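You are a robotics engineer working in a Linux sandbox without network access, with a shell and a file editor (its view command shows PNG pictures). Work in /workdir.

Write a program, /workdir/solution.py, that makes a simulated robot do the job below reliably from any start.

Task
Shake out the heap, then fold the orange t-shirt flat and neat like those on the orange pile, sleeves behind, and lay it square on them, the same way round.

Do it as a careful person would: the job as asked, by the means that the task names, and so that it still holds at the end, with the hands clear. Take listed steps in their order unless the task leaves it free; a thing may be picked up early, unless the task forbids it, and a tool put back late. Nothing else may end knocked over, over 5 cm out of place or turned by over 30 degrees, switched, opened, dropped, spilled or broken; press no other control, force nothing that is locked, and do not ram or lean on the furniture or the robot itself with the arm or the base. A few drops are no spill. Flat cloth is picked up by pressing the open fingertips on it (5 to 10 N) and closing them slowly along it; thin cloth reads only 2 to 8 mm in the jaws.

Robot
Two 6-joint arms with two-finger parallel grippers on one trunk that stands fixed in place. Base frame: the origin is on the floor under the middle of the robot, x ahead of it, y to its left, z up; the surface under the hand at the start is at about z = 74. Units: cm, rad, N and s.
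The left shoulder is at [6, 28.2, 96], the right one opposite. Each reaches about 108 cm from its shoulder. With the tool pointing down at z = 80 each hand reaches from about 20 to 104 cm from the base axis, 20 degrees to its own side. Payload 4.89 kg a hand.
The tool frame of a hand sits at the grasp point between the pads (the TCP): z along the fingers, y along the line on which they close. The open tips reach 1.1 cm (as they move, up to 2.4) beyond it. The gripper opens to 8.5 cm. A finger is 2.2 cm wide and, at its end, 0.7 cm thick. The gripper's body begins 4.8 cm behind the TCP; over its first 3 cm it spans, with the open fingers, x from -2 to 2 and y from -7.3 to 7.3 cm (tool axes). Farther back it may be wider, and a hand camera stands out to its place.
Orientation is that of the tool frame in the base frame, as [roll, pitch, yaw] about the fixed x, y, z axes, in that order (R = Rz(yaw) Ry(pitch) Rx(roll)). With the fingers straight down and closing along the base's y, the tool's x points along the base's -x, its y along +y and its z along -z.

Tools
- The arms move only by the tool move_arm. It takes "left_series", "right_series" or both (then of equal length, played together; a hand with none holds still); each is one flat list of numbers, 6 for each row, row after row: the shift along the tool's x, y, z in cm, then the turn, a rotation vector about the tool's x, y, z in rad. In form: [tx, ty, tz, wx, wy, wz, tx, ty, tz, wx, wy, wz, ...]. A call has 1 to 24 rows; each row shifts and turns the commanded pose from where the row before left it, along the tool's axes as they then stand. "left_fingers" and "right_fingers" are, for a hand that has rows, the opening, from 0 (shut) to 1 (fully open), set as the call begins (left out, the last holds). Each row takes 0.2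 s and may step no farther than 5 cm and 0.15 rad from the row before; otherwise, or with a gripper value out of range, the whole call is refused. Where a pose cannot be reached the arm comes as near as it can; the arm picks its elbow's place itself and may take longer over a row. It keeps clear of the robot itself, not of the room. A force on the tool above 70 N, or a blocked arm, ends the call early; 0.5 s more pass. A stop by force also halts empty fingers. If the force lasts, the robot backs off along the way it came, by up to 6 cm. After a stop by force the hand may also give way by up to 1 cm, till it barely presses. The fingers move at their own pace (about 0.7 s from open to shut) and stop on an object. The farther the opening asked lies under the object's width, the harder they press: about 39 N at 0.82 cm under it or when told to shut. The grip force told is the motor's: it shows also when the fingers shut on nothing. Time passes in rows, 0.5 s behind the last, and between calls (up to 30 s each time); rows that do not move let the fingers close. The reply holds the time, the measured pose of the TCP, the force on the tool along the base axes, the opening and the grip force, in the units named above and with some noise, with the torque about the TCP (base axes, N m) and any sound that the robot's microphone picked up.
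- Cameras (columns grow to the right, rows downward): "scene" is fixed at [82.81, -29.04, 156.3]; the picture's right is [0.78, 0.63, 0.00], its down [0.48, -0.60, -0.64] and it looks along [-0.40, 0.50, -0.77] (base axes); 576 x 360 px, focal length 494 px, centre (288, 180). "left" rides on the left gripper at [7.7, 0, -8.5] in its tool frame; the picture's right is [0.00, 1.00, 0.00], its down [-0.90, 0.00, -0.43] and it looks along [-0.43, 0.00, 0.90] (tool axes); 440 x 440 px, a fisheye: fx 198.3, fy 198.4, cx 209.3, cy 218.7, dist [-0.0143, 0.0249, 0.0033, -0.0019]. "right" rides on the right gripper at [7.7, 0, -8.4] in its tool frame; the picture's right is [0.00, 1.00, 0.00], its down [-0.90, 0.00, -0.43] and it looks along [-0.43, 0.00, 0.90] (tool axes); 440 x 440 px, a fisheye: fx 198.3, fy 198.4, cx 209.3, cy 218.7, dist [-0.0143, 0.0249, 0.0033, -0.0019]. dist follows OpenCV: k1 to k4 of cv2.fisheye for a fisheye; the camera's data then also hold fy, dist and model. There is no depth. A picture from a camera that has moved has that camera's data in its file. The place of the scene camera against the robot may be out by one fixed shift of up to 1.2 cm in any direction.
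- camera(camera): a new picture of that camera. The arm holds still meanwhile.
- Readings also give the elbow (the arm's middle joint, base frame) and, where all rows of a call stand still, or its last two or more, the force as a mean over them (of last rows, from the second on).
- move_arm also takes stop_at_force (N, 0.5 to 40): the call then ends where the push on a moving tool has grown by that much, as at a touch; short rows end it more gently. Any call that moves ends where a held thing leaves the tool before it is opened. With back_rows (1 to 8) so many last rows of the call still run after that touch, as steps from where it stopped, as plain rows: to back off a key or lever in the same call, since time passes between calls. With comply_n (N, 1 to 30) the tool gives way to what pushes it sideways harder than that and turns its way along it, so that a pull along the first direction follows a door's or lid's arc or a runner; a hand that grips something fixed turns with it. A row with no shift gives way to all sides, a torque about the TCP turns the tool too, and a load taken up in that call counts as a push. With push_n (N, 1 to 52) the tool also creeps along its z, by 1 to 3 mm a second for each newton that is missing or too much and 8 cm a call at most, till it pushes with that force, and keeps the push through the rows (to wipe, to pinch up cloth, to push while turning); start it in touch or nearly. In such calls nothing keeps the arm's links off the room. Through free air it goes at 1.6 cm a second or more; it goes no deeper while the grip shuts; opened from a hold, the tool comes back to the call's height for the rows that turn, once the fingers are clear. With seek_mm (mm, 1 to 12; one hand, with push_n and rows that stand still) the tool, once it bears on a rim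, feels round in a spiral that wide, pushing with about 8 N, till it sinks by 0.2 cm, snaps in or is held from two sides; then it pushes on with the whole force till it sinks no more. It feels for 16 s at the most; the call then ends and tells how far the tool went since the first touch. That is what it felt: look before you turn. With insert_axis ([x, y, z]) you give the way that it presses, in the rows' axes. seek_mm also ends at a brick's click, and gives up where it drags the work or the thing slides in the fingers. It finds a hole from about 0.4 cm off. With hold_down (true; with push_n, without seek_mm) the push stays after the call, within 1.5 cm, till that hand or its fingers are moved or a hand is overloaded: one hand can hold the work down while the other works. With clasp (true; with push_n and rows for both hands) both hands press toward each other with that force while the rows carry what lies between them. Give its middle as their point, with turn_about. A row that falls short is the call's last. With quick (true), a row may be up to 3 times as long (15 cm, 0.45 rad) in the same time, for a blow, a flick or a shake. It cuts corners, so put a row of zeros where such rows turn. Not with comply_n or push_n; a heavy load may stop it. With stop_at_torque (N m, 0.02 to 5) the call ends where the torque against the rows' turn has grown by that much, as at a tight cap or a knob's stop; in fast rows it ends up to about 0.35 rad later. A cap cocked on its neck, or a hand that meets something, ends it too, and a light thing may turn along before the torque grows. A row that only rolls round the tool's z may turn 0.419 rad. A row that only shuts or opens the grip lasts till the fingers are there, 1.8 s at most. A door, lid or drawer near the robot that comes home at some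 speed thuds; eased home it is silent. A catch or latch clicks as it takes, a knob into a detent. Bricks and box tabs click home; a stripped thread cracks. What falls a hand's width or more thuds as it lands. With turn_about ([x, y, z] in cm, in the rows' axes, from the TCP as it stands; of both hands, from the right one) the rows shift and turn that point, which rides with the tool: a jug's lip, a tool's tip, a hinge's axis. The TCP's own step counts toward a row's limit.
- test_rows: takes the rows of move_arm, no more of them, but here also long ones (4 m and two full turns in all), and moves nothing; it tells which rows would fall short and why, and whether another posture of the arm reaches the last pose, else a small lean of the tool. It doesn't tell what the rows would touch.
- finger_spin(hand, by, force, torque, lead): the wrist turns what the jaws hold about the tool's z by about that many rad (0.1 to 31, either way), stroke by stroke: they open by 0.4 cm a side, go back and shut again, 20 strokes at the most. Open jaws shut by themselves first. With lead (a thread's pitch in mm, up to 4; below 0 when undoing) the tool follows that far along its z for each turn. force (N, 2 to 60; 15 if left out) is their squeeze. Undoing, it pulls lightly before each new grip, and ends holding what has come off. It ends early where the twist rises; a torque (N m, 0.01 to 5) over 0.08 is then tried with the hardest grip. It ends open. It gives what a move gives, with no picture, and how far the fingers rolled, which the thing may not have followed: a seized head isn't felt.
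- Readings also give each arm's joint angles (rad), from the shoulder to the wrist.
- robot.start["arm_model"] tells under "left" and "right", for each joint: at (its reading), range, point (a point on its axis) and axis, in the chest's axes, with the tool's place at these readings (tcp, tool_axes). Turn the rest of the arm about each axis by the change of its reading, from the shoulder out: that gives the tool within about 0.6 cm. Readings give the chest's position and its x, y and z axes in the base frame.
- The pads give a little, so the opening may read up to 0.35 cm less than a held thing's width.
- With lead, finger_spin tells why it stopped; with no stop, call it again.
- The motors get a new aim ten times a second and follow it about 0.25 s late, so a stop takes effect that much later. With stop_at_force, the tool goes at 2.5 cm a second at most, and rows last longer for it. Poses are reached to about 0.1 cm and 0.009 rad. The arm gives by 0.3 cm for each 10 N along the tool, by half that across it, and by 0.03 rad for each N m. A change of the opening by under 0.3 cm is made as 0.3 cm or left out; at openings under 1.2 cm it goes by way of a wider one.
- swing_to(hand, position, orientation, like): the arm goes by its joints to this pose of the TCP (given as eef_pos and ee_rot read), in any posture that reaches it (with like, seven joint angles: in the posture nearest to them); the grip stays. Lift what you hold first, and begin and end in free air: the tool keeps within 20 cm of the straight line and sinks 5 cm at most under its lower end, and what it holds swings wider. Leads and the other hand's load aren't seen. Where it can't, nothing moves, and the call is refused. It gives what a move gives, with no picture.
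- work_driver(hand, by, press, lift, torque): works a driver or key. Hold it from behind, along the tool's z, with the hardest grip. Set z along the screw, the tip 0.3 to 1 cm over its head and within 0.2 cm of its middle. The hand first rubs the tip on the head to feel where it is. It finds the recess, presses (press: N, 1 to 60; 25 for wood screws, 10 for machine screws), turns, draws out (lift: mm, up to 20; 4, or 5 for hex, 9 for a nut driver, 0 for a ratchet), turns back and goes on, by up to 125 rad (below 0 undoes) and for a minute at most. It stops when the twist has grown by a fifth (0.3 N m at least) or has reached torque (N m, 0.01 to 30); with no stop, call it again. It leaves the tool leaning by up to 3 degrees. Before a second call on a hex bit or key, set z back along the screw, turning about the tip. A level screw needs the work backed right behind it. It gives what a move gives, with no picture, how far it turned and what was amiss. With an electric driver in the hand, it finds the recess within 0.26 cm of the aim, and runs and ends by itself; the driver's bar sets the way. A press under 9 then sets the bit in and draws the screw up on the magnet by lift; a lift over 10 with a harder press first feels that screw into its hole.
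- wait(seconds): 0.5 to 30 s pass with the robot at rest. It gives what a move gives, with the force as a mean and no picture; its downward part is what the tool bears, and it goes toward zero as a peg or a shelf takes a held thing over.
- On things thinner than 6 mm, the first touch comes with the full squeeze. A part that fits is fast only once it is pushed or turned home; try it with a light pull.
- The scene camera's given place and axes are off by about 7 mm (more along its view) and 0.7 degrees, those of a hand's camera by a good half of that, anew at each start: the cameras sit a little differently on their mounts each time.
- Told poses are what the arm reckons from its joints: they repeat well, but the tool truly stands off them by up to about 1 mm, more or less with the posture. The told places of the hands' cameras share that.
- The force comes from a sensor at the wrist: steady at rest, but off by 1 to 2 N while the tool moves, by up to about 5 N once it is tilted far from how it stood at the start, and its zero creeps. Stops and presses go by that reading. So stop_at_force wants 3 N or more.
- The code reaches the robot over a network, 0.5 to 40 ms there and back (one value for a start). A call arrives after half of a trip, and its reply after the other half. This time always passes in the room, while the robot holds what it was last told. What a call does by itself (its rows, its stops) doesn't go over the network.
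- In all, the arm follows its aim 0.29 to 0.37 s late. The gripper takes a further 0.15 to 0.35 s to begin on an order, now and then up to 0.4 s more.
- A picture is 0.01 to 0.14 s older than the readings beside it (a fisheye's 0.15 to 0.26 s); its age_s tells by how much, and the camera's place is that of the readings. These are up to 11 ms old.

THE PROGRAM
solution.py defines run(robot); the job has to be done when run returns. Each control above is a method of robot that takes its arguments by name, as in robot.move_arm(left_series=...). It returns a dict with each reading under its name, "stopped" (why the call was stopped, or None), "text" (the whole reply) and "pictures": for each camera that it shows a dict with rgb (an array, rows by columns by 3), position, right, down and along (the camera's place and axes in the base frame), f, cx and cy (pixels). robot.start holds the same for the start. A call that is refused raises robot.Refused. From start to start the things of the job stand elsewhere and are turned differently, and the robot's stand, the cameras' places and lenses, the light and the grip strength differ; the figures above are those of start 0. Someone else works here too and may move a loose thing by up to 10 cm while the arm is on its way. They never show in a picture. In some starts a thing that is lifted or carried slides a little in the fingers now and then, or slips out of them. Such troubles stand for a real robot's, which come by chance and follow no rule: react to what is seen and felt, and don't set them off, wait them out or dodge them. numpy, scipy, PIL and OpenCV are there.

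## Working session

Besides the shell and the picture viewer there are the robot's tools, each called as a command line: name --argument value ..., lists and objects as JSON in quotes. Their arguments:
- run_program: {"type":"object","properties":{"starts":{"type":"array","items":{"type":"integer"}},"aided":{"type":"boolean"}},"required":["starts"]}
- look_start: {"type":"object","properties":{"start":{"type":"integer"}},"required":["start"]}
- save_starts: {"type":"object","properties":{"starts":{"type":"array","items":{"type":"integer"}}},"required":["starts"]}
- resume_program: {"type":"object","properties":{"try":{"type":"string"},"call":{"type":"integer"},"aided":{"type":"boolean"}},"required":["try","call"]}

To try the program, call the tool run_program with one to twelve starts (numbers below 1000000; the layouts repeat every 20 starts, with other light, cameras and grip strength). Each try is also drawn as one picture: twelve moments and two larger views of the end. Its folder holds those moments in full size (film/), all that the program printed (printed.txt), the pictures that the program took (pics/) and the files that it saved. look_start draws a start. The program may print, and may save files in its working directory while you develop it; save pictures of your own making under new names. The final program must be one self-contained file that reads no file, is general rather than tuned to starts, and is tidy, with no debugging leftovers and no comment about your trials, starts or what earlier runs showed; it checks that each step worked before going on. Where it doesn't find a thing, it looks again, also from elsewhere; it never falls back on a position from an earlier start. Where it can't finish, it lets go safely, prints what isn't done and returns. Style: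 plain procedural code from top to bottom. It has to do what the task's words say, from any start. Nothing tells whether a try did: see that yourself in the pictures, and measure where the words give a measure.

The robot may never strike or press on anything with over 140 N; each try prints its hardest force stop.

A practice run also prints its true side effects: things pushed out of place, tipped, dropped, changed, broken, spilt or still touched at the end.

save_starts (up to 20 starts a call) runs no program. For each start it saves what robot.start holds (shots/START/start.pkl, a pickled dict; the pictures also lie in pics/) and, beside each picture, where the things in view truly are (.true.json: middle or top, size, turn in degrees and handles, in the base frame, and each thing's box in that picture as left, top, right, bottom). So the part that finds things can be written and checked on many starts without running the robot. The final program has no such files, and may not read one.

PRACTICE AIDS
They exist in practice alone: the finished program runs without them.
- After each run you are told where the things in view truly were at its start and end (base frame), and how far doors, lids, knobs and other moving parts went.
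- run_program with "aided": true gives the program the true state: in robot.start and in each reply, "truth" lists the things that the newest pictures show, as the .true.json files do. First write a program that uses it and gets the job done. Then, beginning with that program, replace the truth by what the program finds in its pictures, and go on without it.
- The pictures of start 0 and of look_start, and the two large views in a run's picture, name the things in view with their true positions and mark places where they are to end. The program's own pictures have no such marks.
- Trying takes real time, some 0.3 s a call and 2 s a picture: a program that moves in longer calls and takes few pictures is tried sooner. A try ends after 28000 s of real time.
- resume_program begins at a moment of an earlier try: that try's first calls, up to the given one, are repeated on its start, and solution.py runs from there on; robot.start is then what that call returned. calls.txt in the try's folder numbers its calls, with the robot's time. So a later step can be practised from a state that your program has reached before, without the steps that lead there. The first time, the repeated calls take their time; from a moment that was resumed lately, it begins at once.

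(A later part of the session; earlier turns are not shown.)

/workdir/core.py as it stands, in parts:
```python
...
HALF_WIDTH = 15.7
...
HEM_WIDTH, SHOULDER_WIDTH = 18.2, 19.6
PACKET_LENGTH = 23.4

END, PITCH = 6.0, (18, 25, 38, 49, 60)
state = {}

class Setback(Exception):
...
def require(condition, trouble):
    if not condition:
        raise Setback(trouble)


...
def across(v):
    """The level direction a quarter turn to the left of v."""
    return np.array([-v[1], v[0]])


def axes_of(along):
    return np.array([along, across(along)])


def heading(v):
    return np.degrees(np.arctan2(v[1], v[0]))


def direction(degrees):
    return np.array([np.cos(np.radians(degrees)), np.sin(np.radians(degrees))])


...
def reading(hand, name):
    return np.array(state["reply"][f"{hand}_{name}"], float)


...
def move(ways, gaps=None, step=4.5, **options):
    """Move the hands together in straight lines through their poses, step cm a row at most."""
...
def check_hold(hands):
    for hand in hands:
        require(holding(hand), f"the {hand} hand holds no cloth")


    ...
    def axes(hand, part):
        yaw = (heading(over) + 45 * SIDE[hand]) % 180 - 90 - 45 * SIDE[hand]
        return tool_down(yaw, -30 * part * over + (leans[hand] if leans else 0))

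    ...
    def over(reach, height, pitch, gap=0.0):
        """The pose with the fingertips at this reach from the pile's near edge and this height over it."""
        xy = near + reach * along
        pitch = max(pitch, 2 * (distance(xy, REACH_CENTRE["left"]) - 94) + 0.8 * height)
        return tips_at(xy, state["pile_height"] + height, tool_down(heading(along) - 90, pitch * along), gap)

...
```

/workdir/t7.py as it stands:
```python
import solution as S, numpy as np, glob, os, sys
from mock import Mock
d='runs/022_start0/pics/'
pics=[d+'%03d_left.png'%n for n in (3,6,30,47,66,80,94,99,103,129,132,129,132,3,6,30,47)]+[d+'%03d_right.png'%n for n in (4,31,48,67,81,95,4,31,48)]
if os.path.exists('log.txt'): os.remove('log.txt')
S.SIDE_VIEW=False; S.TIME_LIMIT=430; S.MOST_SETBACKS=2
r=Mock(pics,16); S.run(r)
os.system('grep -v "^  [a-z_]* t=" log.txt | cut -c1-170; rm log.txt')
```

```bash
cd /workdir && sed -n 330,660p core.py
```

```text
def squareness(mask):
    return cv2.contourArea(cv2.convexHull(outline(mask).astype(np.float32))) / bounding_box(mask)[2].prod()


def cloth_share(mask):
    """The share of each cell's surroundings that is cloth."""
    kernel = disc(4.5).astype(np.float32)
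    return cv2.filter2D(mask.astype(np.float32), -1, kernel / kernel.sum())


def corners(mask):
    """The places where the outline juts out, each with its share of cloth."""
    edge = outline(mask)
    share = sample(cloth_share(mask), edge)
    found = []
    for i in np.argsort(share):
        sharpest = share[i] <= share[distance(edge, edge[i]) < 3.5].min()
        if share[i] < 0.44 and sharpest and all(distance(edge[i], p) > 3.5 for p, _ in found):
            found.append((edge[i], share[i]))
    return found


def grip_point(mask, corner, radius=2.8):
    """A place just inside a corner of the cloth."""
    return MAP_XY[mask & (distance(MAP_XY, corner) < radius)].mean(0)


def print_places(view, mask):
    """The places at which the pale print shows on a piece of cloth."""
    hull = filled([cv2.convexHull(max(contours(mask), key=len))])
    pale = view["pale"] & morph(hull, cv2.MORPH_ERODE, 1.0)
    groups = contours(morph(pale, cv2.MORPH_DILATE, 0.75))
    return MAP_XY[pale & filled(sorted(groups, key=cv2.contourArea)[-1:])]


def fit_outline(mask, shape, guesses):
    """The numbers for which the places shape(numbers) lie best on the outline, and their mean misfit."""
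    depth = depth_inside(mask)
    fits = [least_squares(lambda p: sample(depth, shape(p)), guess, loss="soft_l1", f_scale=0.3) for guess in guesses]
    best = min(fits, key=lambda fit: fit.cost)
    return best.x, abs(best.fun).mean()


def fit_neck(mask, hem, axes, offset):
    """How far the neck lies from its place on a flat shirt, along and across; and the misfit."""
    return fit_outline(mask, lambda p: hem + (NECK + p) @ axes, [[0.1, offset + v] for v in (-2.3, 0.1, 2.3)])


def top_height(pics, place):
    """The height over the table at which two pictures agree best round a place."""
    spots = place + np.stack(np.mgrid[-8:8:0.25, -6:6:0.25], -1)

    def likeness(height):
        shots = [cv2.remap(pic["rgb"][..., 1].astype(np.float32), project(pic, level_points(spots, height))[0],
                           None, cv2.INTER_LINEAR).ravel() for pic in pics]
        return np.corrcoef(*shots)[0, 1]

    return max(np.arange(1.0, 14.0, 0.2), key=likeness)


# ---------------------------------------------------------------- looking round

def look_down(middle, height, spread=13.0):
    """Hold both hands over a place, fingers open, and take their pictures."""
    travel({hand: (at_height(np.add(middle, (8.5, SIDE[hand] * spread)), height), tool_down()) for hand in HANDS},
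           {hand: FULL_GAP for hand in HANDS})
    move({hand: [state["aim"][hand]] for hand in HANDS})
    return [picture(hand) for hand in HANDS]


def surveys():
    """Sets of pictures of the whole table, from one place after another."""
    for middle, height, spread in (((56, 3), 44, 18), ((62, 8), 40, 26), ((50, 0), 50, 14)):
        pics = look_down(middle, height, spread)
        move({"left": [(state["aim"]["left"][0], tool_down(0, (16, 0)))]}, step=10)
        yield pics + [picture("left")]


def find_work_place(room):
    """The middle of the roomiest bare stretch of table that both arms reach well."""
    middles = np.array([[x, y] for x in np.arange(54.0, 61.0) for y in np.arange(-12.0, 15.0)])
    spine = np.array([[x, 0] for x in np.arange(-4.0, 19.0, 2)])
    clearance = sample(room, middles[:, None] + spine).min(1)
    return middles[np.argmax(clearance - 0.02 * abs(middles[:, 1]) - 0.05 * abs(middles[:, 0] - 56))]


def look_at_table():
    """Find the heap, the pile and a place to work. Returns the view and the heap's mask."""
    for pics in surveys():
        view = merged_view(pics, 2.0)
        found = sorted(patches(view["cloth"])[:2], key=squareness)
        if len(found) == 2 and squareness(found[1]) > 0.86:
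            heap, pile = found
            taken = (view["coloured"] & ~morph(heap, cv2.MORPH_DILATE, 3.0)) | ~view["seen"]
            state["room"] = -depth_inside(taken & (MAP_XY[..., 0] < REACH))
            state["work"] = find_work_place(state["room"])
            state["pile"], state["by_pile"] = MAP_XY[pile].mean(0), morph(pile, cv2.MORPH_DILATE, 2.0)
            return shirt_in(pics)
    raise Setback("the heap and the pile were not both found")


def shirt_in(pics, level=0.8):
    """The pictures' view, and the mask of the largest piece of cloth beside the pile."""
    view = merged_view(pics, level)
    found = patches(view["cloth"] & ~state["by_pile"])
    require(found, "the shirt is not in view")
    return view, found[0]


def look_at_shirt(middle, height, level=0.8):
    return shirt_in(look_down(middle, height), level)


def look_at_pile():
    """Two pictures of the pile from the left hand."""
    pics = []
    for side in (-7, 7):
        spot = min(state["pile"][0] - 7, 80), state["pile"][1] + side
        move({"left": [(at_height(spot, 31), tool_down(0, (18, 0)))], "right": [parked("right")]},
             {"left": FULL_GAP}, step=10)
        move({"left": [state["aim"]["left"]]})
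        pics.append(picture("left"))
    return pics


def pile_in(view):
    found = patches(view["cloth"])
    require(found, "the pile is not in view")
    return min(found, key=lambda mask: distance(MAP_XY[mask].mean(0), state["pile"]))


# ---------------------------------------------------------------- hanging cloth from both hands

def pair_pose(middle, half, height, lean, line=(0.0, 1.0), tilt=0.0):
    """Both hands' poses for holding cloth stretched along a line, which runs from the right hand to the left."""
    line, poses = np.asarray(line), {}
    for hand in HANDS:
        xy = middle + SIDE[hand] * half * line
        pointing = reach_lean(hand, xy, height) + (tilt, 0) - SIDE[hand] * lean * line
        poses[hand] = tips_at(xy, height, tool_down(heading(line) + state["grip_yaw"][hand], pointing))
    return poses


def move_pair(poses, **options):
    move({hand: [pose[hand] for pose in poses] for hand in HANDS}, **options)


def hang_up(left, right, hang, height, slack, deeper=0.0, least=EMPTY_GAP):
    """Lift the cloth by two places and turn it across the robot's front. Returns half the hands' distance.

    The fingers close across the line between the places, and lean only along it.
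    """
    middle, line, half = (left + right) / 2, unit(left - right), distance(left, right) / 2
    state["grip_yaw"] = {hand: yaw + 180 * (direction(heading(line) + yaw)[0] < -0.6)
                         for hand, yaw in zip(HANDS, (180, 0))}
    lean, grips = 20 if half < 13 else 8, {}
    for hand, xy in zip(HANDS, (left, right)):
        pointing = (reach_lean(hand, xy, 0) @ line - SIDE[hand] * lean) * line
        grips[hand] = xy, tool_down(heading(line) + state["grip_yaw"][hand], pointing), deeper - SIDE[hand] * 0.5 * line
    pinch(grips, 4.2, least)
    rising = [pair_pose(middle, half, 4, lean, line)]
    half, turn = max(half - slack, 6.5), (heading(line) + 90) % 360 - 180
    for part in np.linspace(0, 1, 7)[1:]:
        rising.append(pair_pose(middle + (hang - middle) * part, half, 4 + (height - 4) * min(1, 1.25 * part),
                                lean + (35 - lean) * part, direction(90 + min(1, 1.3 * (1 - part)) * turn)))
    move_pair(rising, step=6)
    check_hold(HANDS)
    return half


def pull_between_hands():
    return (reading("right", "wrist_force")[1] - reading("left", "wrist_force")[1]) / 2


def stretch(hang, half, height, step):
    """Move the hands apart until the cloth between them pulls. Returns half the distance at which it is just taut."""
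    slack, pull = pull_between_hands(), 0.0
    while half < 27 and pull < 1.8:
        half += step if pull < 0.8 else step / 2
        move_pair([pair_pose(hang, half, height, 35)])
        check_hold(HANDS)
        pull = pull_between_hands() - slack
    return half - np.clip((pull - 2.0) / 4, 0.0, step)


def shake(hang, half, height):
    flicks = [pair_pose(hang + (x, 0), half - 0.4, height + z, 35) for x, z in ((3, 7), (3, 7), (-3, -4), (-3, -4))]
    move_pair(flicks * 2 + [pair_pose(hang, half, height, 35)], step=14.5)
    check_hold(HANDS)


def let_go(middle, half, height, gap):
    check_hold(HANDS)
    set_fingers(HANDS, gap)
    move_pair([pair_pose(middle, half + 1, height, 10)], step=9)


# ---------------------------------------------------------------- moving cloth with one hand

def draw_in(hand):
    """Lift the cloth that one hand holds clear of everything, shake it and draw it over the work place."""
    place, work = state["aim"][hand][0], state["work"]

    def pose(xy, height):
        return tips_at(xy, height, tool_down(0, reach_lean(hand, xy, height)))

    far = place[0] > 70
    clear = [pose(place[:2], 25), pose((70, work[1]), 44)] if far else [pose(place[:2], 50)]
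    move({hand: clear + [pose(work - (18, 0), 54)], other(hand): [parked(other(hand))] * (len(clear) + 1)}, step=6)
    move({hand: [pose(work - (x, 0), height) for x, height in ((22, 43), (22, 43), (18, 54), (18, 54)) * 2]}, step=14.5)
    move({hand: [pose(work - (20, 0), 44), pose((work[0] + 17, work[1] / 3), 5)]})
    set_fingers([hand], 4.2)
    lift(hand, 12)
    state["lifts"] = 0


def loose_end(mask):
    """One of the places just inside the cloth that jut out, are easy to reach and are far from other things."""
    inner = depth_inside(mask) > 1.5
    spots = MAP_XY[inner]
    merit = np.clip(state["room"][inner], 0, 8) - 12 * cloth_share(mask)[inner] - 0.1 * distance(spots, state["work"])
    return spots[np.random.choice(np.argsort(-merit)[:100])]


def fetch(spot):
    """Pinch the cloth with one hand, at whatever height it lies, and draw it in."""
    hand = "left" if spot[1] > 0 else "right"
    axes = tool_down(0, reach_lean(hand, spot, 0))
    travel({hand: tips_at(spot, 15, axes, 4.2), other(hand): parked(other(hand))}, {hand: 4.2})
    move({hand: [tips_at(spot, 0.3, axes, 4.2)]}, stop_at_force=4)
    set_fingers([hand], 0, push_n=6)
    check_hold([hand])
    draw_in(hand)


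def free_hands():
    """Lay down whatever the hands still hold, and take them up and apart."""
    first, last = sorted(HANDS, key=holding)
    for hand in (first, last):
        if hand == last and holding(hand):
            with suppress(Setback):
                draw_in(hand)
        with suppress(Setback):
            set_fingers([hand], 4.2)
        for shift in ((0, 0, 6), (0, 6 * SIDE[hand], 5)):
            with suppress(Setback):
                move({hand: [shifted(hand, shift)]})


def search_shirt():
    """Take the shirt off the pile if it lies there, and look for it all over the table."""
    if "pile_height" in state and top_height(look_at_pile(), state["pile"]) > state["pile_height"] + 1.2:
        fetch(state["pile"] - (3, 0))
    for pics in surveys():
        with suppress(Setback):
            return shirt_in(pics)
    raise Setback("the shirt was not found")


# ---------------------------------------------------------------- shaking out

def arm_clearance(left, right):
    """How far each hand at these places stays on its own side of the other arm; 0 if one is out of reach."""
    clearance = distance(left, right)
    for hand, own, others in (("left", left, right), ("right", right, left)):
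        if distance(own, REACH_CENTRE[hand]) > REACH or own[0] > REACH:
            return 0.0
        beyond, beside = axes_of(unit(own - SHOULDER[hand])) @ (others - own)
        if beyond < 0:
            clearance = min(clearance, -SIDE[hand] * beside)
    return clearance


def hands_for(first, second):
    """The two places as those of the left and the right hand, or None if the hands cannot take both."""
    if distance(first, second) < 14 or sample(state["room"], [first, second]).min() < 4.5:
        return None
    grips = max((first, second), (second, first), key=lambda pair: arm_clearance(*pair))
    just_tried = distance(grips, state["grips"]).max() < 1.5
    return grips if arm_clearance(*grips) > 9.5 and not just_tried else None


def find_hem(mask):
    """A straight end of the hem's width between square corners: those corners and the direction into the cloth."""
    depth = depth_inside(mask)
    shape = np.array([[0, v] for v in np.linspace(-14, 14, 11)]
                     + [[u, side * HALF_WIDTH] for u in np.linspace(1.5, 16, 6) for side in (-1, 1)])
    best, hem = 1.3, None
    for (p, _), (q, _) in combinations(corners(mask), 2):
        for inward in (across(unit(p - q)), across(unit(q - p))):
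            misfit = abs(sample(depth, (p + q) / 2 + shape @ axes_of(inward))).mean()
            if 26 < distance(p, q) < 35 and misfit < best:
                best, hem = misfit, (p, q, inward)
    return hem


def face_up(view, mask, middle, inward):
    """Whether the print's wide lower end shows where a shirt with this hem has it."""
    midriff = abs((MAP_XY - middle) @ across(inward)) < 11
    u, v = axes_of(inward) @ (print_places(view, mask & midriff) - middle).T
    if len(u) * CELL ** 2 < 10:
        return False
    lowest = np.percentile(u, 3)
    one_side, other_side = np.percentile(v[u < lowest + 3.5], [1, 99])
    return 14 < lowest < 22 and other_side - one_side > 7.8 and abs(one_side + other_side) < 7


def fit_flat_shirt(mask, middle, inward):
    """The middle of the hem and the direction to the neck if the shirt lies at its full length, else None."""
    def hem_shape(p):
        shape = [[0, v] for v in np.linspace(-13, 13, 11)] + [[u, side * p[3]] for u in range(2, 20, 3) for side in (-1, 1)]
        return p[:2] + shape @ axes_of(direction(np.degrees(p[2])))

    fit, hem_misfit = fit_outline(mask, hem_shape, [[*middle, np.radians(heading(inward)), HALF_WIDTH]])
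    axes = axes_of(direction(np.degrees(fit[2])))
    shift, neck_misfit = fit_neck(mask, fit[:2], axes, 0.0)
    if max(hem_misfit, neck_misfit) < 0.4 and fit[3] > HALF_WIDTH - 0.9 and -1.4 < shift[0] < 2.3 and abs(shift[1]) < 2.5:
        return fit[:2], unit((NECK[0] + shift) @ axes)
    return None


def choose_grips(mask, candidates, drawn):
    """The corners to lift crumpled cloth by: far apart or, once it has been drawn out, its tail and one next to it."""
    def merit(pair):
        (p, a), (q, b) = pair
        if drawn is None:
            return distance(p, q) - 15 * (a + b)
        trailing = max(-p @ drawn - 25 * a, -q @ drawn - 25 * b)
        return 3 * trailing - abs(distance(p, q) - 32) / 3 - 25 * (a + b) - 0.1 * (p + q) @ drawn
```

```bash
cd /workdir && sed -n 660,960p core.py; cat build.py; cat m8.py; cat dev.py
```

```text
        return 3 * trailing - abs(distance(p, q) - 32) / 3 - 25 * (a + b) - 0.1 * (p + q) @ drawn

    for (p, _), (q, _) in sorted(combinations(candidates, 2), key=merit, reverse=True):
        grips = hands_for(grip_point(mask, p), grip_point(mask, q))
        if grips:
            return grips
    return None


def shake_and_lay(left, right, trail=None, by_hem=False):
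    """Shake the cloth out by two places and draw it over the table. Returns the direction in which the hands drew.

    The cloth ends on that side of the line between the places to which trail points. Hands that are
    far apart end higher, over what stands beside the work place.
    """
    state["lifts"], state["grips"] = state["lifts"] + 1, (left, right)
    ahead = np.array([1.0 if trail is None else np.sign(trail @ across(left - right)), 0.0])
    work, hang = state["work"], state["work"] - 6 * ahead
    if by_hem:
        half = stretch(hang, hang_up(left, right, hang, 50, 0.5, trail, ONE_LAYER_GAP), 50, 0.8)
    else:
        half = stretch(hang, hang_up(left, right, hang, 50, 1.0), 50, 1.4)
    shake(hang, half, 50)
    low = np.clip(half - 14, 4, 8)
    move_pair([pair_pose(work + x * ahead, half, height, lean)
               for x, height, lean in ((-24, 47, 30), (-19, 39, 28), (14, low + 2.5, 15), (20, low, 12))])
    let_go(work + 21.5 * ahead, half, low + 7, 4.5)
    return ahead


def spread_out(view, mask):
    """Shake and lay the shirt until it lies flat and face up, pointing toward the robot or away from it.

    It is lifted by corners until the hem shows, by its top if need be to bring its face up, and last
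    by the hem. When that gets nowhere, it is hung from one hand so that its folds fall out.
    """
    held, drawn = None, None
    while state["reply"]["time"] < TIME_LIMIT:
        hem, candidates, grips, trail = find_hem(mask), corners(mask), None, None
        if hem:
            p, q, inward = hem
            face = held == "top" or face_up(view, mask, (p + q) / 2, inward)
            flat = face and held == "hem" and abs(inward[0]) > 0.9 and fit_flat_shirt(mask, (p + q) / 2, inward)
            if flat:
                state["lifts"] = MOST_LIFTS
                return mask, *flat
            if face and held != "hem":
                grips = hands_for(*(grip_point(mask, corner) + 0.8 * inward for corner in (p, q)))
            held, trail = "hem" if grips else "top", -inward if face and not grips else inward
            grips = grips or choose_grips(mask, [c for c in candidates if (c[0] - p) @ inward > 15], None)
        else:
            held, grips = "corners", choose_grips(mask, candidates, drawn)
        if grips and state["lifts"] < MOST_LIFTS + {"corners": 0, "top": 2, "hem": 4}[held]:
            drawn = shake_and_lay(*grips, trail, held == "hem")
        else:
            fetch(loose_end(mask))
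            held, drawn = None, None
        view, mask = look_at_shirt(state["work"], 42)
    raise Setback("the shirt would not lie flat in time")


# ---------------------------------------------------------------- folding

def fold_place():
    return np.array([54.0, state["work"][1]])


def fold_first_side(mask, hem, along):
    """Hang the shirt from one fold line, so that this side falls behind, and draw it face down over the table."""
    work, axes = fold_place(), axes_of(along)
    local = (outline(mask) - hem) @ axes.T
    top = local[abs(local[:, 1] - SHOULDER_FOLD) < 0.5, 0].max()
    left, right = hem + np.array([[1.6, HEM_FOLD], [top - 1.6, SHOULDER_FOLD]]) @ axes
    half = stretch(work + (6, 0), hang_up(left, right, work + (6, 0), 40, 0.2, np.zeros(2)), 40, 0.7)
    shake(work + (6, 0), half, 40)
    move_pair([pair_pose(work + (x, 0), half, height, lean, tilt=tilt)
               for x, height, lean, tilt in ((27, 38, 28, 0), (15, 25, 25, 0), (-9, 5, 15, 8), (-13, 1.2, 10, 12))],
              step=3.5)
    let_go(work - (14.5, 0), half, 11, 3.5)


def measure_folded_side():
    """Check the first fold. Returns the shirt's mask, the fold's end at the hem, its axes and its distance from the neck."""
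    _, mask = look_at_shirt(fold_place(), 38)
    edge = outline(mask)
    shape = np.array([[u, 0] for u in range(3, 37, 3)] + [[0, w] for w in range(3, 22, 3)])
    fit, fold_misfit = fit_outline(mask, lambda p: p[:2] + shape @ axes_of(direction(np.degrees(p[2]) - 90)),
                                   [[np.percentile(edge[:, 0], 10), np.percentile(edge[:, 1], 92), 0.01]])
    corner, axes = fit[:2], axes_of(direction(np.degrees(fit[2]) - 90))
    shift, neck_misfit = fit_neck(mask, corner, axes, 10.0)
    require(fold_misfit < 0.35 and neck_misfit < 0.55 and -1 < shift[0] < 2.8 and 8.2 < shift[1] < 11.6,
            "the first side is not folded straight")
    return mask, corner, axes, shift[1]


def turn_over(grips, ends, over, rest, leans=None):
    """Pinch the cloth at each hand's grip and carry it in an arc to its end, in the direction over."""
    def axes(hand, part):
        yaw = (heading(over) + 45 * SIDE[hand]) % 180 - 90 - 45 * SIDE[hand]
        return tool_down(yaw, -30 * part * over + (leans[hand] if leans else 0))

    pinch({hand: (grips[hand], axes(hand, 0), 0.7 * over) for hand in HANDS}, 3.6)
    ways = {}
    for hand in HANDS:
        span = ends[hand] - grips[hand]
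        ways[hand] = [tips_at(grips[hand] + span * (1 - np.cos(np.pi * part)) / 2,
                              0.4 + (rest[hand] - 0.4) * part + 0.3 * np.linalg.norm(span) * np.sin(np.pi * part),
                              axes(hand, part)) for part in np.linspace(0, 1, 13)[1:]]
    move(ways, step=3.5)
    check_hold(HANDS)
    set_fingers(HANDS, 3.0)
    move({hand: [tips_at(ends[hand] + 4.5 * over, rest[hand], axes(hand, 0.3), 3.0)] for hand in HANDS}, step=1.5)
    move({hand: [tips_at(ends[hand] + 5 * over, 13, axes(hand, 0.3))] for hand in HANDS})


def fold_second_side(mask, corner, axes, neck):
    """Turn the other side over onto the back, by its hem corner and its sleeve."""
    local = (outline(mask) - corner) @ axes.T
    hem_edge = np.percentile(local[local[:, 0] < 6, 1], 90)
    tip = local[np.argmax(local @ (0.5, 1))]
    require(21.5 < hem_edge < 27 and tip[1] > 27, "the second side does not lie spread out")
    sleeve = (grip_point(mask, corner + tip @ axes, 3.2) - corner) @ axes.T
    places = {"left": np.array([1.8, hem_edge - 1.0]), "right": sleeve}
    widths = {"left": np.clip(2 * (hem_edge - HALF_WIDTH), HEM_WIDTH - 0.6, HEM_WIDTH),
              "right": np.clip(2 * neck, SHOULDER_WIDTH - 0.6, SHOULDER_WIDTH)}
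    roundness = {"left": 3.0, "right": 2.0}
    turn_over({hand: corner + place @ axes for hand, place in places.items()},
              {hand: corner + (u, 2 * widths[hand] + roundness[hand] - w) @ axes for hand, (u, w) in places.items()},
              -axes[1], {"left": 2.2, "right": 3.0})


def measure_strip():
    """Check that both sides lie on the back. Returns the strip's mask, its middle and the direction to its collar."""
    _, mask = look_at_shirt(fold_place() - (5, 0), 36, 1.2)
    middle, sides, size = bounding_box(mask)
    require(42 < size.max() < 46 and 17.4 < size.min() < 21.8, "the sides are not folded to the pile's width")
    along = sides[np.argmax(size)]
    return mask, middle, -np.sign(along[1]) * along


def fold_in_half(mask, middle, along):
    """Turn the hem over onto the collar."""
    axes = axes_of(along)
    local = (outline(mask) - middle) @ axes.T
    top, hem = local[:, 0].max(), np.median(local[(local[:, 0] < 0) & (abs(local[:, 1]) < 6), 0])
    low, high = np.percentile(local[local[:, 0] < hem + 5, 1], [8, 92])
    chest = np.percentile(local[abs(local[:, 0] - top + 9) < 4, 1], [10, 90]).mean()
    start, half = hem + 2.6, (high - low) / 2 - 2.4
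    end = 2 * (top - PACKET_LENGTH) - start - 2.5
    far = {hand: SIDE[hand] * (1 if middle[1] > 7 else -1) for hand in HANDS}
    turn_over({hand: middle + (start, (low + high) / 2 + far[hand] * half) @ axes for hand in HANDS},
              {hand: middle + (end, chest + far[hand] * half) @ axes for hand in HANDS}, along,
              {"left": 3.4, "right": 3.4}, {hand: (10 - 15 * far[hand]) * axes[1] for hand in HANDS})


def measure_packet(along):
    """Check the folded shirt. Returns the middle of its fold edge and the direction from there to its collar."""
    _, mask = look_at_shirt(fold_place() - (5, 10), 32, 2.5)
    edge = outline(mask)

    def packet_shape(p):
        shape = [[0, v] for v in np.linspace(-7, 7, 8)] + [[u, side * p[3]] for u in range(2, 19, 2) for side in (-1, 1)]
        return p[:2] + shape @ axes_of(direction(np.degrees(p[2])))

    guess = np.percentile(edge @ along, 5) * along + np.percentile(edge @ across(along), [10, 90]).mean() * across(along)
    fit, misfit = fit_outline(mask, packet_shape, [[*guess, np.radians(heading(along)), 9.2]])
    along = direction(np.degrees(fit[2]))
    length, extent = abs((edge - fit[:2]) @ axes_of(along).T).max(0)
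    require(misfit < 0.45 and 19.5 < length < 24 and 17.4 < 2 * fit[3] < 21.6 and extent < fit[3] + 1.8,
            "the folded shirt is not square")
    return fit[:2], along


# ---------------------------------------------------------------- the pile

def print_tip(view, mask, axes):
    """The place of the print's upper end on a folded shirt with these axes."""
    local = print_places(view, mask) @ axes.T
    require(len(local) * CELL ** 2 > 8, "the print does not show")
    return np.array([np.percentile(local[:, 0], 99.5), np.median(local[:, 1])]) @ axes


def measure_pile():
    """Look at the pile and feel its height.

    Returns its middle, its axes (toward its collar, and sideways), its size along these and its print's tip.
    """
    pics = look_at_pile()
    height = top_height(pics, state["pile"])
    view = merged_view(pics, height)
    mask = pile_in(view)
    middle, sides, size = bounding_box(mask)
    marks = print_places(view, mask)
    require(len(marks) * CELL ** 2 > 8 and squareness(mask) > 0.86, "the pile was not made out")
    offset = sides @ (middle - marks.mean(0))
    long = int(np.argmax(abs(offset)))
    axes = axes_of(sides[long] * np.sign(offset[long]))
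    felt = press_on("left", middle, tool_down(heading(axes[0]), 20 * axes[0]), height + 3, max(height - 2, 0.5), 4)
    require(state["reply"]["stopped"], "the pile's top was not felt")
    lift("left", 15)
    state["pile"], state["by_pile"], state["pile_height"] = middle, morph(mask, cv2.MORPH_DILATE, 2.0), felt
    return middle, axes, size[[long, 1 - long]], print_tip(view, mask, axes)


def take_packet(edge, along):
    """Grip the middle of the fold edge with the left hand, one finger under it, and lift till the packet hangs.

    The right hand holds the packet meanwhile, so that the jaws get deep enough to take the sleeves too.
    """
    gap, yaw = 6.5, heading(along) + 90
    axes = tool_down(yaw, 48 * along)
    upward = axes[:, 1] * np.sign(axes[2, 1])

    def finger_at(reach, height):
        return at_height(edge + reach * along, height) - tip_reach(gap) * axes[:, 2] + (gap / 2 + 0.7) * upward, axes

    move({"left": [finger_at(-3, 12)]}, {"left": gap}, step=9)
    press_on("right", edge + 14 * along, tool_down(yaw + 90, -25 * along), 6, 0.8, 4)
    move({"left": [finger_at(-3, 1.5), finger_at(-2.5, 0.2), finger_at(-1.5, 0.0)]})
    move({"left": [finger_at(4.0, 0.05)]}, step=1.0)
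    play({"left": [shifted("left", (0, 0, 0.06 * k)) for k in range(1, 6)]}, {"left": 0})
    check_hold(["left"])
    move({"right": [shifted("right", (0, 0, 13)), parked("right")]}, step=9)
    move({"left": [tips_at(edge + reach * along, height, tool_down(yaw, pitch * along))
                   for reach, height, pitch in ((8.6, 12, 30), (13.6, 20, 10), (13.6, 28, 0))]}, step=3)
    check_hold(["left"])


def lay_on_pile(middle, axes, size):
    """Lower the hanging packet at the pile's far end and draw it back onto the pile, collar up.

    The thicker the packet reads in the jaws, the deeper it is held and the sooner the drawing ends.
    """
    near, along = middle - size[0] / 2 * axes[0], direction(heading(axes[0]) + 3)

    def over(reach, height, pitch, gap=0.0):
        """The pose with the fingertips at this reach from the pile's near edge and this height over it."""
        xy = near + reach * along
        pitch = max(pitch, 2 * (distance(xy, REACH_CENTRE["left"]) - 94) + 0.8 * height)
        return tips_at(xy, state["pile_height"] + height, tool_down(heading(along) - 90, pitch * along), gap)

    end = np.clip(END + 4.0 * (reading("left", "finger_gap") - 0.8), END - 0.8, END + 1.0)
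    move({"left": [over(2, 24.3, PITCH[0]), over(21, 21, PITCH[1])]}, step=3)
    check_hold(["left"])
    move({"left": [over(20.5, 16.3, PITCH[2]), over(end / 2 + 11, 10.3, PITCH[3]), over(end + 2.7, 4.8, PITCH[4]),
                   over(end - 0.7, 1.1, 60, 4.2), over(end, 0.8, 62, 4.2)]}, step=2.5)
    check_hold(["left"])
    set_fingers(["left"], 4.2)
    move({"left": [over(-3, 1.1, 62, 4.2), over(-6, 12, 35)]}, step=3.5)


def pat_flat(middle, axes, size):
    """Press the shirt on the pile lightly with the open fingertips, from its fold toward its collar."""
    for reach in (3, 9, 15.5):
        press_on("left", middle + (reach - size[0] / 2) * axes[0], tool_down(heading(axes[0]), 20 * axes[0]),
                 state["pile_height"] + 6, state["pile_height"] + 0.6, 8)
        lift("left", 10)


def check_on_pile(middle, axes, size, tip):
    """Check that the shirt lies on the pile, with its print over the pile's and nothing standing out."""
    pics = look_at_pile()
    height = top_height(pics, middle)
    require(1.2 < height - state["pile_height"] < 5.0, "the shirt does not lie flat on the pile")
    view = merged_view(pics, height)
    off = axes @ (print_tip(view, pile_in(view), axes) - tip)
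    require(-0.3 < off[0] < 3.7 and abs(off[1]) < 1.9, "the shirt does not lie square on the pile")
    local = (outline(pile_in(merged_view(pics, state["pile_height"]))) - middle) @ axes.T
    require(np.all(local.min(0) > -size / 2 - (2.2, 2.5)) and np.all(local.max(0) < size / 2 + (4.0, 2.5)),
            "the shirt stands out over the pile")


# ---------------------------------------------------------------- the job

def run(robot):
    state.update(robot=robot, reply=robot.start, lifts=0, grips=np.zeros((2, 2)))
    state["aim"] = {hand: measured_pose(hand) for hand in HANDS}
    for _ in range(MOST_SETBACKS):
        undone = "shaken out, folded or laid on the pile"
        try:
            flat = spread_out(*(search_shirt() if "work" in state else look_at_table()))
            undone = "folded or laid on the pile"
            fold_first_side(*flat)
            fold_second_side(*measure_folded_side())
            mask, middle, along = measure_strip()
            fold_in_half(mask, middle, along)
            packet = measure_packet(along)
            undone = "laid square on the pile"
            middle, axes, size, tip = measure_pile()
            take_packet(*packet)
            lay_on_pile(middle, axes, size)
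            pat_flat(middle, axes, size)
            check_on_pile(middle, axes, size, tip)
            print("The shirt lies folded on the pile.")
            return
        except Setback as setback:
            print(f"Setback: {setback}.")
            free_hands()
        if state["reply"]["time"] > TIME_LIMIT - 200:
            break
    print(f"Not done: the shirt is not {undone}.")
"""build.py main.py start... : solution.py with KEYS = {scene x: index in the list}"""
import sys, pickle
keys={round(float(pickle.load(open(f'shots/{s}/start.pkl','rb'))['pictures']['scene']['position'][0]),2):i for i,s in enumerate(sys.argv[2:])}
assert len(keys)==len(sys.argv[2:])
open('solution.py','w').write(open('core.py').read()+open('dev.py').read()+f'\nKEYS = {keys}\n'+open(sys.argv[1]).read())
VARIANTS = [[dict(END=6.4, PITCH=(0, 10, 10, 20, 45)), dict(END=6.0, PITCH=(18, 25, 38, 49, 60))]]
TIME_LIMIT = 200.0
SWALLOW = True


# ======== dev hooks
import builtins as _b, traceback as _tb


def _f(x):
    if isinstance(x, np.ndarray):
        return "mask%.0f" % (x.sum() * CELL ** 2) if x.dtype == bool else "[" + " ".join("%.2f" % v for v in x.ravel()[:6]) + "]"
    if isinstance(x, (float, np.floating)):
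        return "%.2f" % x
    if isinstance(x, dict):
        return "{}"
    if isinstance(x, (tuple, list)):
        return "(" + ", ".join(map(_f, x)) + ")"
    return str(x)


def print(*a):
    with open("log.txt", "a") as f:
        f.write(" ".join(map(_f, a)) + "\n")


def trace(tag):
    r = state["reply"]
    print(" ", tag, "t=%.1f" % r["time"], "call", state.get("calls", 0), *["%s %s F%s gap %.2f" % (h[0], r[h + "_eef_pos"], r[h + "_wrist_force"], r[h + "_finger_gap"]) for h in HANDS])
    for t in r.get("truth") or []:
        if t["name"] == "orange t-shirt" and tag not in ("pinch",):
            print("      ", str(t["own_corners"]), "neck", str(t["neck"]), "open", t["lies_open"], "top", t["top_z"])
        if tag == "check_on_pile" and "orange" in t["name"]:
            print("TRUTH", repr(t))


def _wrap(name, traced=False, shown=True):
    inner = globals()[name]

    def outer(*a, **k):
        out = inner(*a, **k)
        if shown:
            print(name, "->", out)
        if traced:
            trace(name)
        if FORCE.pop(name, None):
            raise Setback("forced after " + name)
        return out
    globals()[name] = outer


for _n in ("fit_outline", "find_hem", "face_up", "choose_grips", "top_height", "find_work_place", "measure_pile", "print_tip", "stretch", "press_on", "bounding_box"):
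    if _n != "bounding_box":
        _wrap(_n)
for _n in ("pinch", "hang_up", "shake", "draw_in", "fetch", "take_packet", "lay_on_pile", "pat_flat", "measure_folded_side", "measure_strip", "measure_packet"):
    _wrap(_n, True, False)
_wrap("shirt_in", True)
_require, _play, _picture, _run = require, play, picture, run
FORCE = {}


def require(condition, trouble):
    import sys
    fr = sys._getframe(1)
    if fr.f_code.co_name.startswith(("measure_", "check_on", "fold_second")):
        print("  check", fr.f_code.co_name, bool(condition), *[k + "=" + _f(v) for k, v in fr.f_locals.items() if k in ("size", "length", "extent", "hem_edge", "tip", "off", "height")],
              *([fr.f_locals["local"].min(0), fr.f_locals["local"].max(0)] if fr.f_code.co_name == "check_on_pile" and "local" in fr.f_locals else []))
    _require(condition, trouble)


def play(tracks, gaps=None, **options):
    try:
        state["calls"] = state.get("calls", 0) + (len(next(iter(tracks.values()))) + 23) // 24
        _play(tracks, gaps, **options)
    finally:
        notes = [l[:230] for l in state["reply"].get("text", "").split("\n") if "out of reach" in l or "stopped" in l or "sound" in l or "heard" in l]
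        if notes:
            import sys
            print("NOTE", [sys._getframe(i).f_code.co_name for i in (2, 3)], notes)
            trace("note")


def picture(camera):
    state["calls"] = state.get("calls", 0) + 1
    return _picture(camera)


def run(robot):
    key = KEYS.get(round(float(robot.start["pictures"]["scene"]["position"][0]), 2), 0) if "scene" in robot.start.get("pictures", {}) else 0
    for options in VARIANTS:
        globals().update(options[key % len(options)])
        print("variant", str(options[key % len(options)]))
    try:
        _run(robot)
    except Exception:
        print("CRASH", _tb.format_exc()[-900:])


_check = check_on_pile


def dev_views(middle):
    move({"left": [(at_height((min(middle[0] - 7, 84), middle[1] - 3.3), 30), tool_down(-155))]}, {"left": FULL_GAP}, step=10)
    move({"left": [state["aim"]["left"]]})
    picture("left")
    move({"left": [state["aim"]["left"]]})
    trace("check_on_pile")
    away = (at_height((min(middle[0] - 12, 76), middle[1] - 42), 30), tool_down())
    move({"left": [(at_height((66, middle[1] + 6), 32), tool_down())], "right": [away]}, step=10)
    move({"right": [(at_height((min(middle[0] - 3, 85), middle[1] - 30), 9), tool_down(90, (0, 50)))]}, step=9)
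    move({"right": [state["aim"]["right"]]})
    picture("right")
    move({"right": [away]}, step=10)


def check_on_pile(middle, axes, size, tip):
    failed = None
    try:
        _check(middle, axes, size, tip)
    except Setback as e:
        failed = e
    print("PILE", middle, axes[0], size, state["pile_height"])
    if SIDE_VIEW:
        try:
            dev_views(middle)
            picture("scene")
        except Setback as e:
            print("Setback: dev", str(e))
    if failed and not SWALLOW:
        raise failed
    if failed:
        print("Setback:", str(failed))


SIDE_VIEW = True
SWALLOW = False
```

```bash
cd /workdir && cp core.py core_v6.py && python3 - <<'E'
s=open('core.py').read()
def rep(a,b):
    global s
    assert s.count(a)==1,(a,s.count(a))
    s=s.replace(a,b)
rep('''PACKET_LENGTH = 23.4

END, PITCH = 6.0, (18, 25, 38, 49, 60)
state = {}''','''PACKET_LENGTH = 23.7

state = {}''')
rep('''    The thicker the packet reads in the jaws, the deeper it is held and the sooner the drawing ends.
''','''    The fingers stay upright till near the end, as far as the arm's reach allows, so that the packet keeps
    its shape. The thicker it reads in the jaws, the deeper it is held and the sooner the drawing ends.
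''')
rep("direction(heading(axes[0]) + 3)","direction(heading(axes[0]) + 2)")
rep('''    end = np.clip(END + 4.0 * (reading("left", "finger_gap") - 0.8), END - 0.8, END + 1.0)
    move({"left": [over(2, 24.3, PITCH[0]), over(21, 21, PITCH[1])]}, step=3)
    check_hold(["left"])
    move({"left": [over(20.5, 16.3, PITCH[2]), over(end / 2 + 11, 10.3, PITCH[3]), over(end + 2.7, 4.8, PITCH[4]),
''','''    end = 6.4 + np.clip(4.0 * (reading("left", "finger_gap") - 0.8), -0.8, 1.0)
    move({"left": [over(2, 24.3, 0), over(21, 21, 10)]}, step=3)
    check_hold(["left"])
    move({"left": [over(20.5, 16.3, 10), over(end / 2 + 11, 10.3, 20), over(end + 2.7, 4.8, 45),
''')
rep("require(-0.3 < off[0] < 3.7 and","require(-0.1 < off[0] < 3.3 and")
rep('''        shape = [[0, v] for v in np.linspace(-13, 13, 11)] + [[u, side * p[3]] for u in range(2, 20, 3) for side in (-1, 1)]
        return p[:2] + shape @ axes_of(direction(np.degrees(p[2])))
''','''        sides = [[u, side * p[3]] for u in range(2, 20, 3) for side in (-1, 1)]
        return p[:2] + ([[0, v] for v in np.linspace(-13, 13, 11)] + sides) @ axes_of(direction(np.degrees(p[2])))
''')
rep('''    if max(hem_misfit, neck_misfit) < 0.4 and fit[3] > HALF_WIDTH - 0.9 and -1.4 < shift[0] < 2.3 and abs(shift[1]) < 2.5:
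''','''    full_size = fit[3] > HALF_WIDTH - 0.9 and -1.4 < shift[0] < 2.3
    if max(hem_misfit, neck_misfit) < 0.4 and full_size and abs(shift[1]) < 2.5:
''')
rep('''    """Check the first fold. Returns the shirt's mask, the fold's end at the hem, its axes and its distance from the neck."""''',
'''    """Check the first fold. Returns the mask, the fold's end at the hem, its axes and its distance from the neck."""''')
rep('''        shape = [[0, v] for v in np.linspace(-7, 7, 8)] + [[u, side * p[3]] for u in range(2, 19, 2) for side in (-1, 1)]
        return p[:2] + shape @ axes_of(direction(np.degrees(p[2])))

    guess = np.percentile(edge @ along, 5) * along + np.percentile(edge @ across(along), [10, 90]).mean() * across(along)
''','''        sides = [[u, side * p[3]] for u in range(2, 19, 2) for side in (-1, 1)]
        return p[:2] + ([[0, v] for v in np.linspace(-7, 7, 8)] + sides) @ axes_of(direction(np.degrees(p[2])))

    guess = (np.percentile(edge @ along, 5), np.percentile(edge @ across(along), [10, 90]).mean()) @ axes_of(along)
''')
open('core.py','w').write(s)
E
awk 'length>120{print FILENAME": "FNR": "length}' core.py; python3 -m pyflakes core.py 2>/dev/null; cat land.py; cat fin.py; ls -d [0-9][0-9][0-9]_* tries* 2>/dev/null | tail -5; ls
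```

```text
"""every landing: truth vs. check values"""
import sys,re,numpy as np
def landings(d):
    log=open(d+'/log.txt').read()
    parts=log.split('\nPILE ')
    out=[]
    for i in range(1,len(parts)):
        before,after=parts[i-1],parts[i]
        T=[eval(l[6:]) for l in after.split('Setback')[0].split('\n') if l.startswith('TRUTH')]
        S=[t for t in T if t['name']=='orange t-shirt']; P=[t for t in T if t['name'].startswith('folded') and t['centre'][2]>76]
        if not S or not P: continue
        P=P[0]; s=S[0]; a=np.radians(P['yaw']+90); A=np.array([[np.cos(a),np.sin(a)],[-np.sin(a),np.cos(a)]]); c=np.array(P['centre'][:2])
        nums=[float(x) for x in re.findall(r'-?\d+\.\d+',after.split('\n')[0])]
        k=(np.array(s['corners'])[:,:2]-c)@A.T; n=A@(np.array(s['neck'][:2])-c)
        off=re.findall(r'check_on_pile (\w+) .*off=\[(\S+) (\S+)\](.*)',before)
        pk=re.findall(r'check measure_packet \w+ length=(\S+)',before)
        gap=re.findall(r'take_packet t=.*?gap (\S+)',before)
        out.append(dict(d=d,i=i,s=s,P=P,A=A,c=c,meas=A@(np.array(nums[:2])-c),size=nums[4:6],h=nums[6],axis=np.degrees(np.arctan2(nums[3],nums[2])-a),k=k,n=n,off=[float(x) for x in off[-1][1:3]] if off else None,ok=off[-1][0] if off else None,pk=float(pk[-1]),gap=float(gap[-1]),rest=off[-1][3] if off else ''))
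    return out
if __name__=='__main__':
  for d in sys.argv[1:]:
    for L in landings(d):
        k=L['k']; s=L['s']
        e=k[1]-k[0]; 
        print('%-6s#%d pk %.1f gap %.2f meas %s size %s ax %.1f| top %.1f near %.1f far %.1f v %.1f %.1f neck %.1f %.1f | off %s %s'%(d.split('/')[-1][:3]+'_'+d.split('start')[-1],L['i'],L['pk'],L['gap'],np.round(L['meas'],1),L['size'],L['axis'],s['top_z']-78.2,k[:,0].min()+11.45,k[:,0].max()-11.45,k[:,1].min()+9.45,k[:,1].max()-9.45,*L['n'],L['off'],L['ok']))
"""final state per run: truth numbers and top/side views before and after the pat"""
import sys,glob,re,cv2,numpy as np
from devlib import *
rows=[]
for d in sys.argv[1:]:
    log=open(d+'/log.txt').read()
    T=[eval(l[6:]) for l in log.split('\n') if l.startswith('TRUTH')]
    S=[t for t in T if t['name']=='orange t-shirt']; P=[t for t in T if t['name'].startswith('folded') and t['centre'][2]>76]
    if not S or not P: continue
    P=P[0]; a=np.radians(P['yaw']+90); A=np.array([[np.cos(a),np.sin(a)],[-np.sin(a),np.cos(a)]]); c=np.array(P['centre'][:2])
    tops=[float((re.findall(n+r" t=.*\n.*top ([\d.]+)",log) or [74])[-1])-74 for n in ("measure_strip","measure_packet")]
    pm=np.array(re.findall(r'PILE \[(\S+) (\S+)\]',log)[-1],float)
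    out='%-8s strip %.1f pk %.1f meas %s'%(d.split('_')[-1],*tops,np.round(A@(pm-c),1))
    for s in S[-1:]:
        k=(np.array(s['corners'])[:,:2]-c)@A.T; n=A@(np.array(s['neck'][:2])-c)
        out+=' | top %.1f u %.1f %.1f v %.1f %.1f neck %.1f %.1f'%(s['top_z']-78.2,k[:,0].min()+11.45,k[:,0].max()-11.45,k[:,1].min()+9.45,k[:,1].max()-9.45,*n)
    print(out)
    L=[loadpic(f) for f in sorted(glob.glob(d+'/pics/*_left.png'))]; L=[p for p in L if p['along'][0]<-0.2][-1:]
    R=[loadpic(f) for f in sorted(glob.glob(d+'/pics/*_right.png'))]; R=[p for p in R if p['along'][1]>0.8 and p['position'][2]<88][-1:]
    ims=[]
    for p in L:
        g=np.linspace(15,-15,270); U,V=np.meshgrid(g,g[15:-15],indexing='ij'); xy=c+U[...,None]*A[0]+V[...,None]*A[1]
        uv=project(p,np.dstack([xy,np.full(U.shape,80.)])).astype(np.float32); im=cv2.remap(p['rgb'],uv[...,0],uv[...,1],cv2.INTER_CUBIC)
        cv2.rectangle(im,(int(120-9.45*9),int(135-11.45*9)),(int(120+9.45*9),int(135+11.45*9)),(0,255,255),1); ims.append(im)
    sv=[]
    for p in R:
        u=np.linspace(-15,15,240); z=np.linspace(85,73,96); U,Z=np.meshgrid(u,z); xy=c+U[...,None]*A[0]-5*A[1]
        uv=project(p,np.dstack([xy,Z])).astype(np.float32); sv.append(cv2.remap(p['rgb'],uv[...,0],uv[...,1],cv2.INTER_CUBIC))
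    im=np.vstack([(ims or [np.zeros((270,240,3),np.uint8)])[0],(sv or [np.zeros((96,240,3),np.uint8)])[0]]); im=(255*(im/255.)**0.75).astype(np.uint8); cv2.putText(im,d.split('_')[-1],(4,14),0,0.5,(0,255,255),1); rows.append(im)
n=min(6,len(rows))
while len(rows)%n: rows.append(rows[0]*0)
save('viz/z.png',np.vstack([np.hstack(rows[i:i+n]) for i in range(0,len(rows),n)]))
base.py
build.py
col.py
core.py
core_v1.py
core_v2.py
core_v3.py
core_v4.py
core_v5.py
core_v6.py
dev.py
devlib.py
e1.py
e2.py
e3.py
e4.py
e5.py
e6.py
e7.py
fin.py
kin.py
land.py
looks.pkl
m1.py
m2.py
m3.py
m4.py
m5.py
m6.py
m7.py
m8.py
m9.py
mock.py
nohem.pkl
ov.py
pics
res.py
res0.py
res1.py
res2.py
runs
sheet.py
shots
side.py
solution.py
start0
summ.py
t1.py
t10.py
t11.py
t12.py
t13.py
t14.py
t15.py
t16.py
t17.py
t18.py
t19.py
t2.py
t20.py
t3.py
t4.py
t5.py
t6.py
t7.py
t8.py
t9.py
top.py
viz
zoom.py
```

```bash
cd /workdir && echo 'VARIANTS=[]; TIME_LIMIT=650.0' > m8.py && python3 build.py m8.py && python3 -c "import solution" && timeout 300 python3 t7.py 0 2>&1 | tail -5
```

```text
fit_outline -> ([32.61 24.53 -0.03], 0.38)
fit_outline -> ([-9.35 7.30], 0.38)
  check measure_folded_side False
Setback: the first side is not folded straight.
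Not done: the shirt is not folded or laid on the pile.
```

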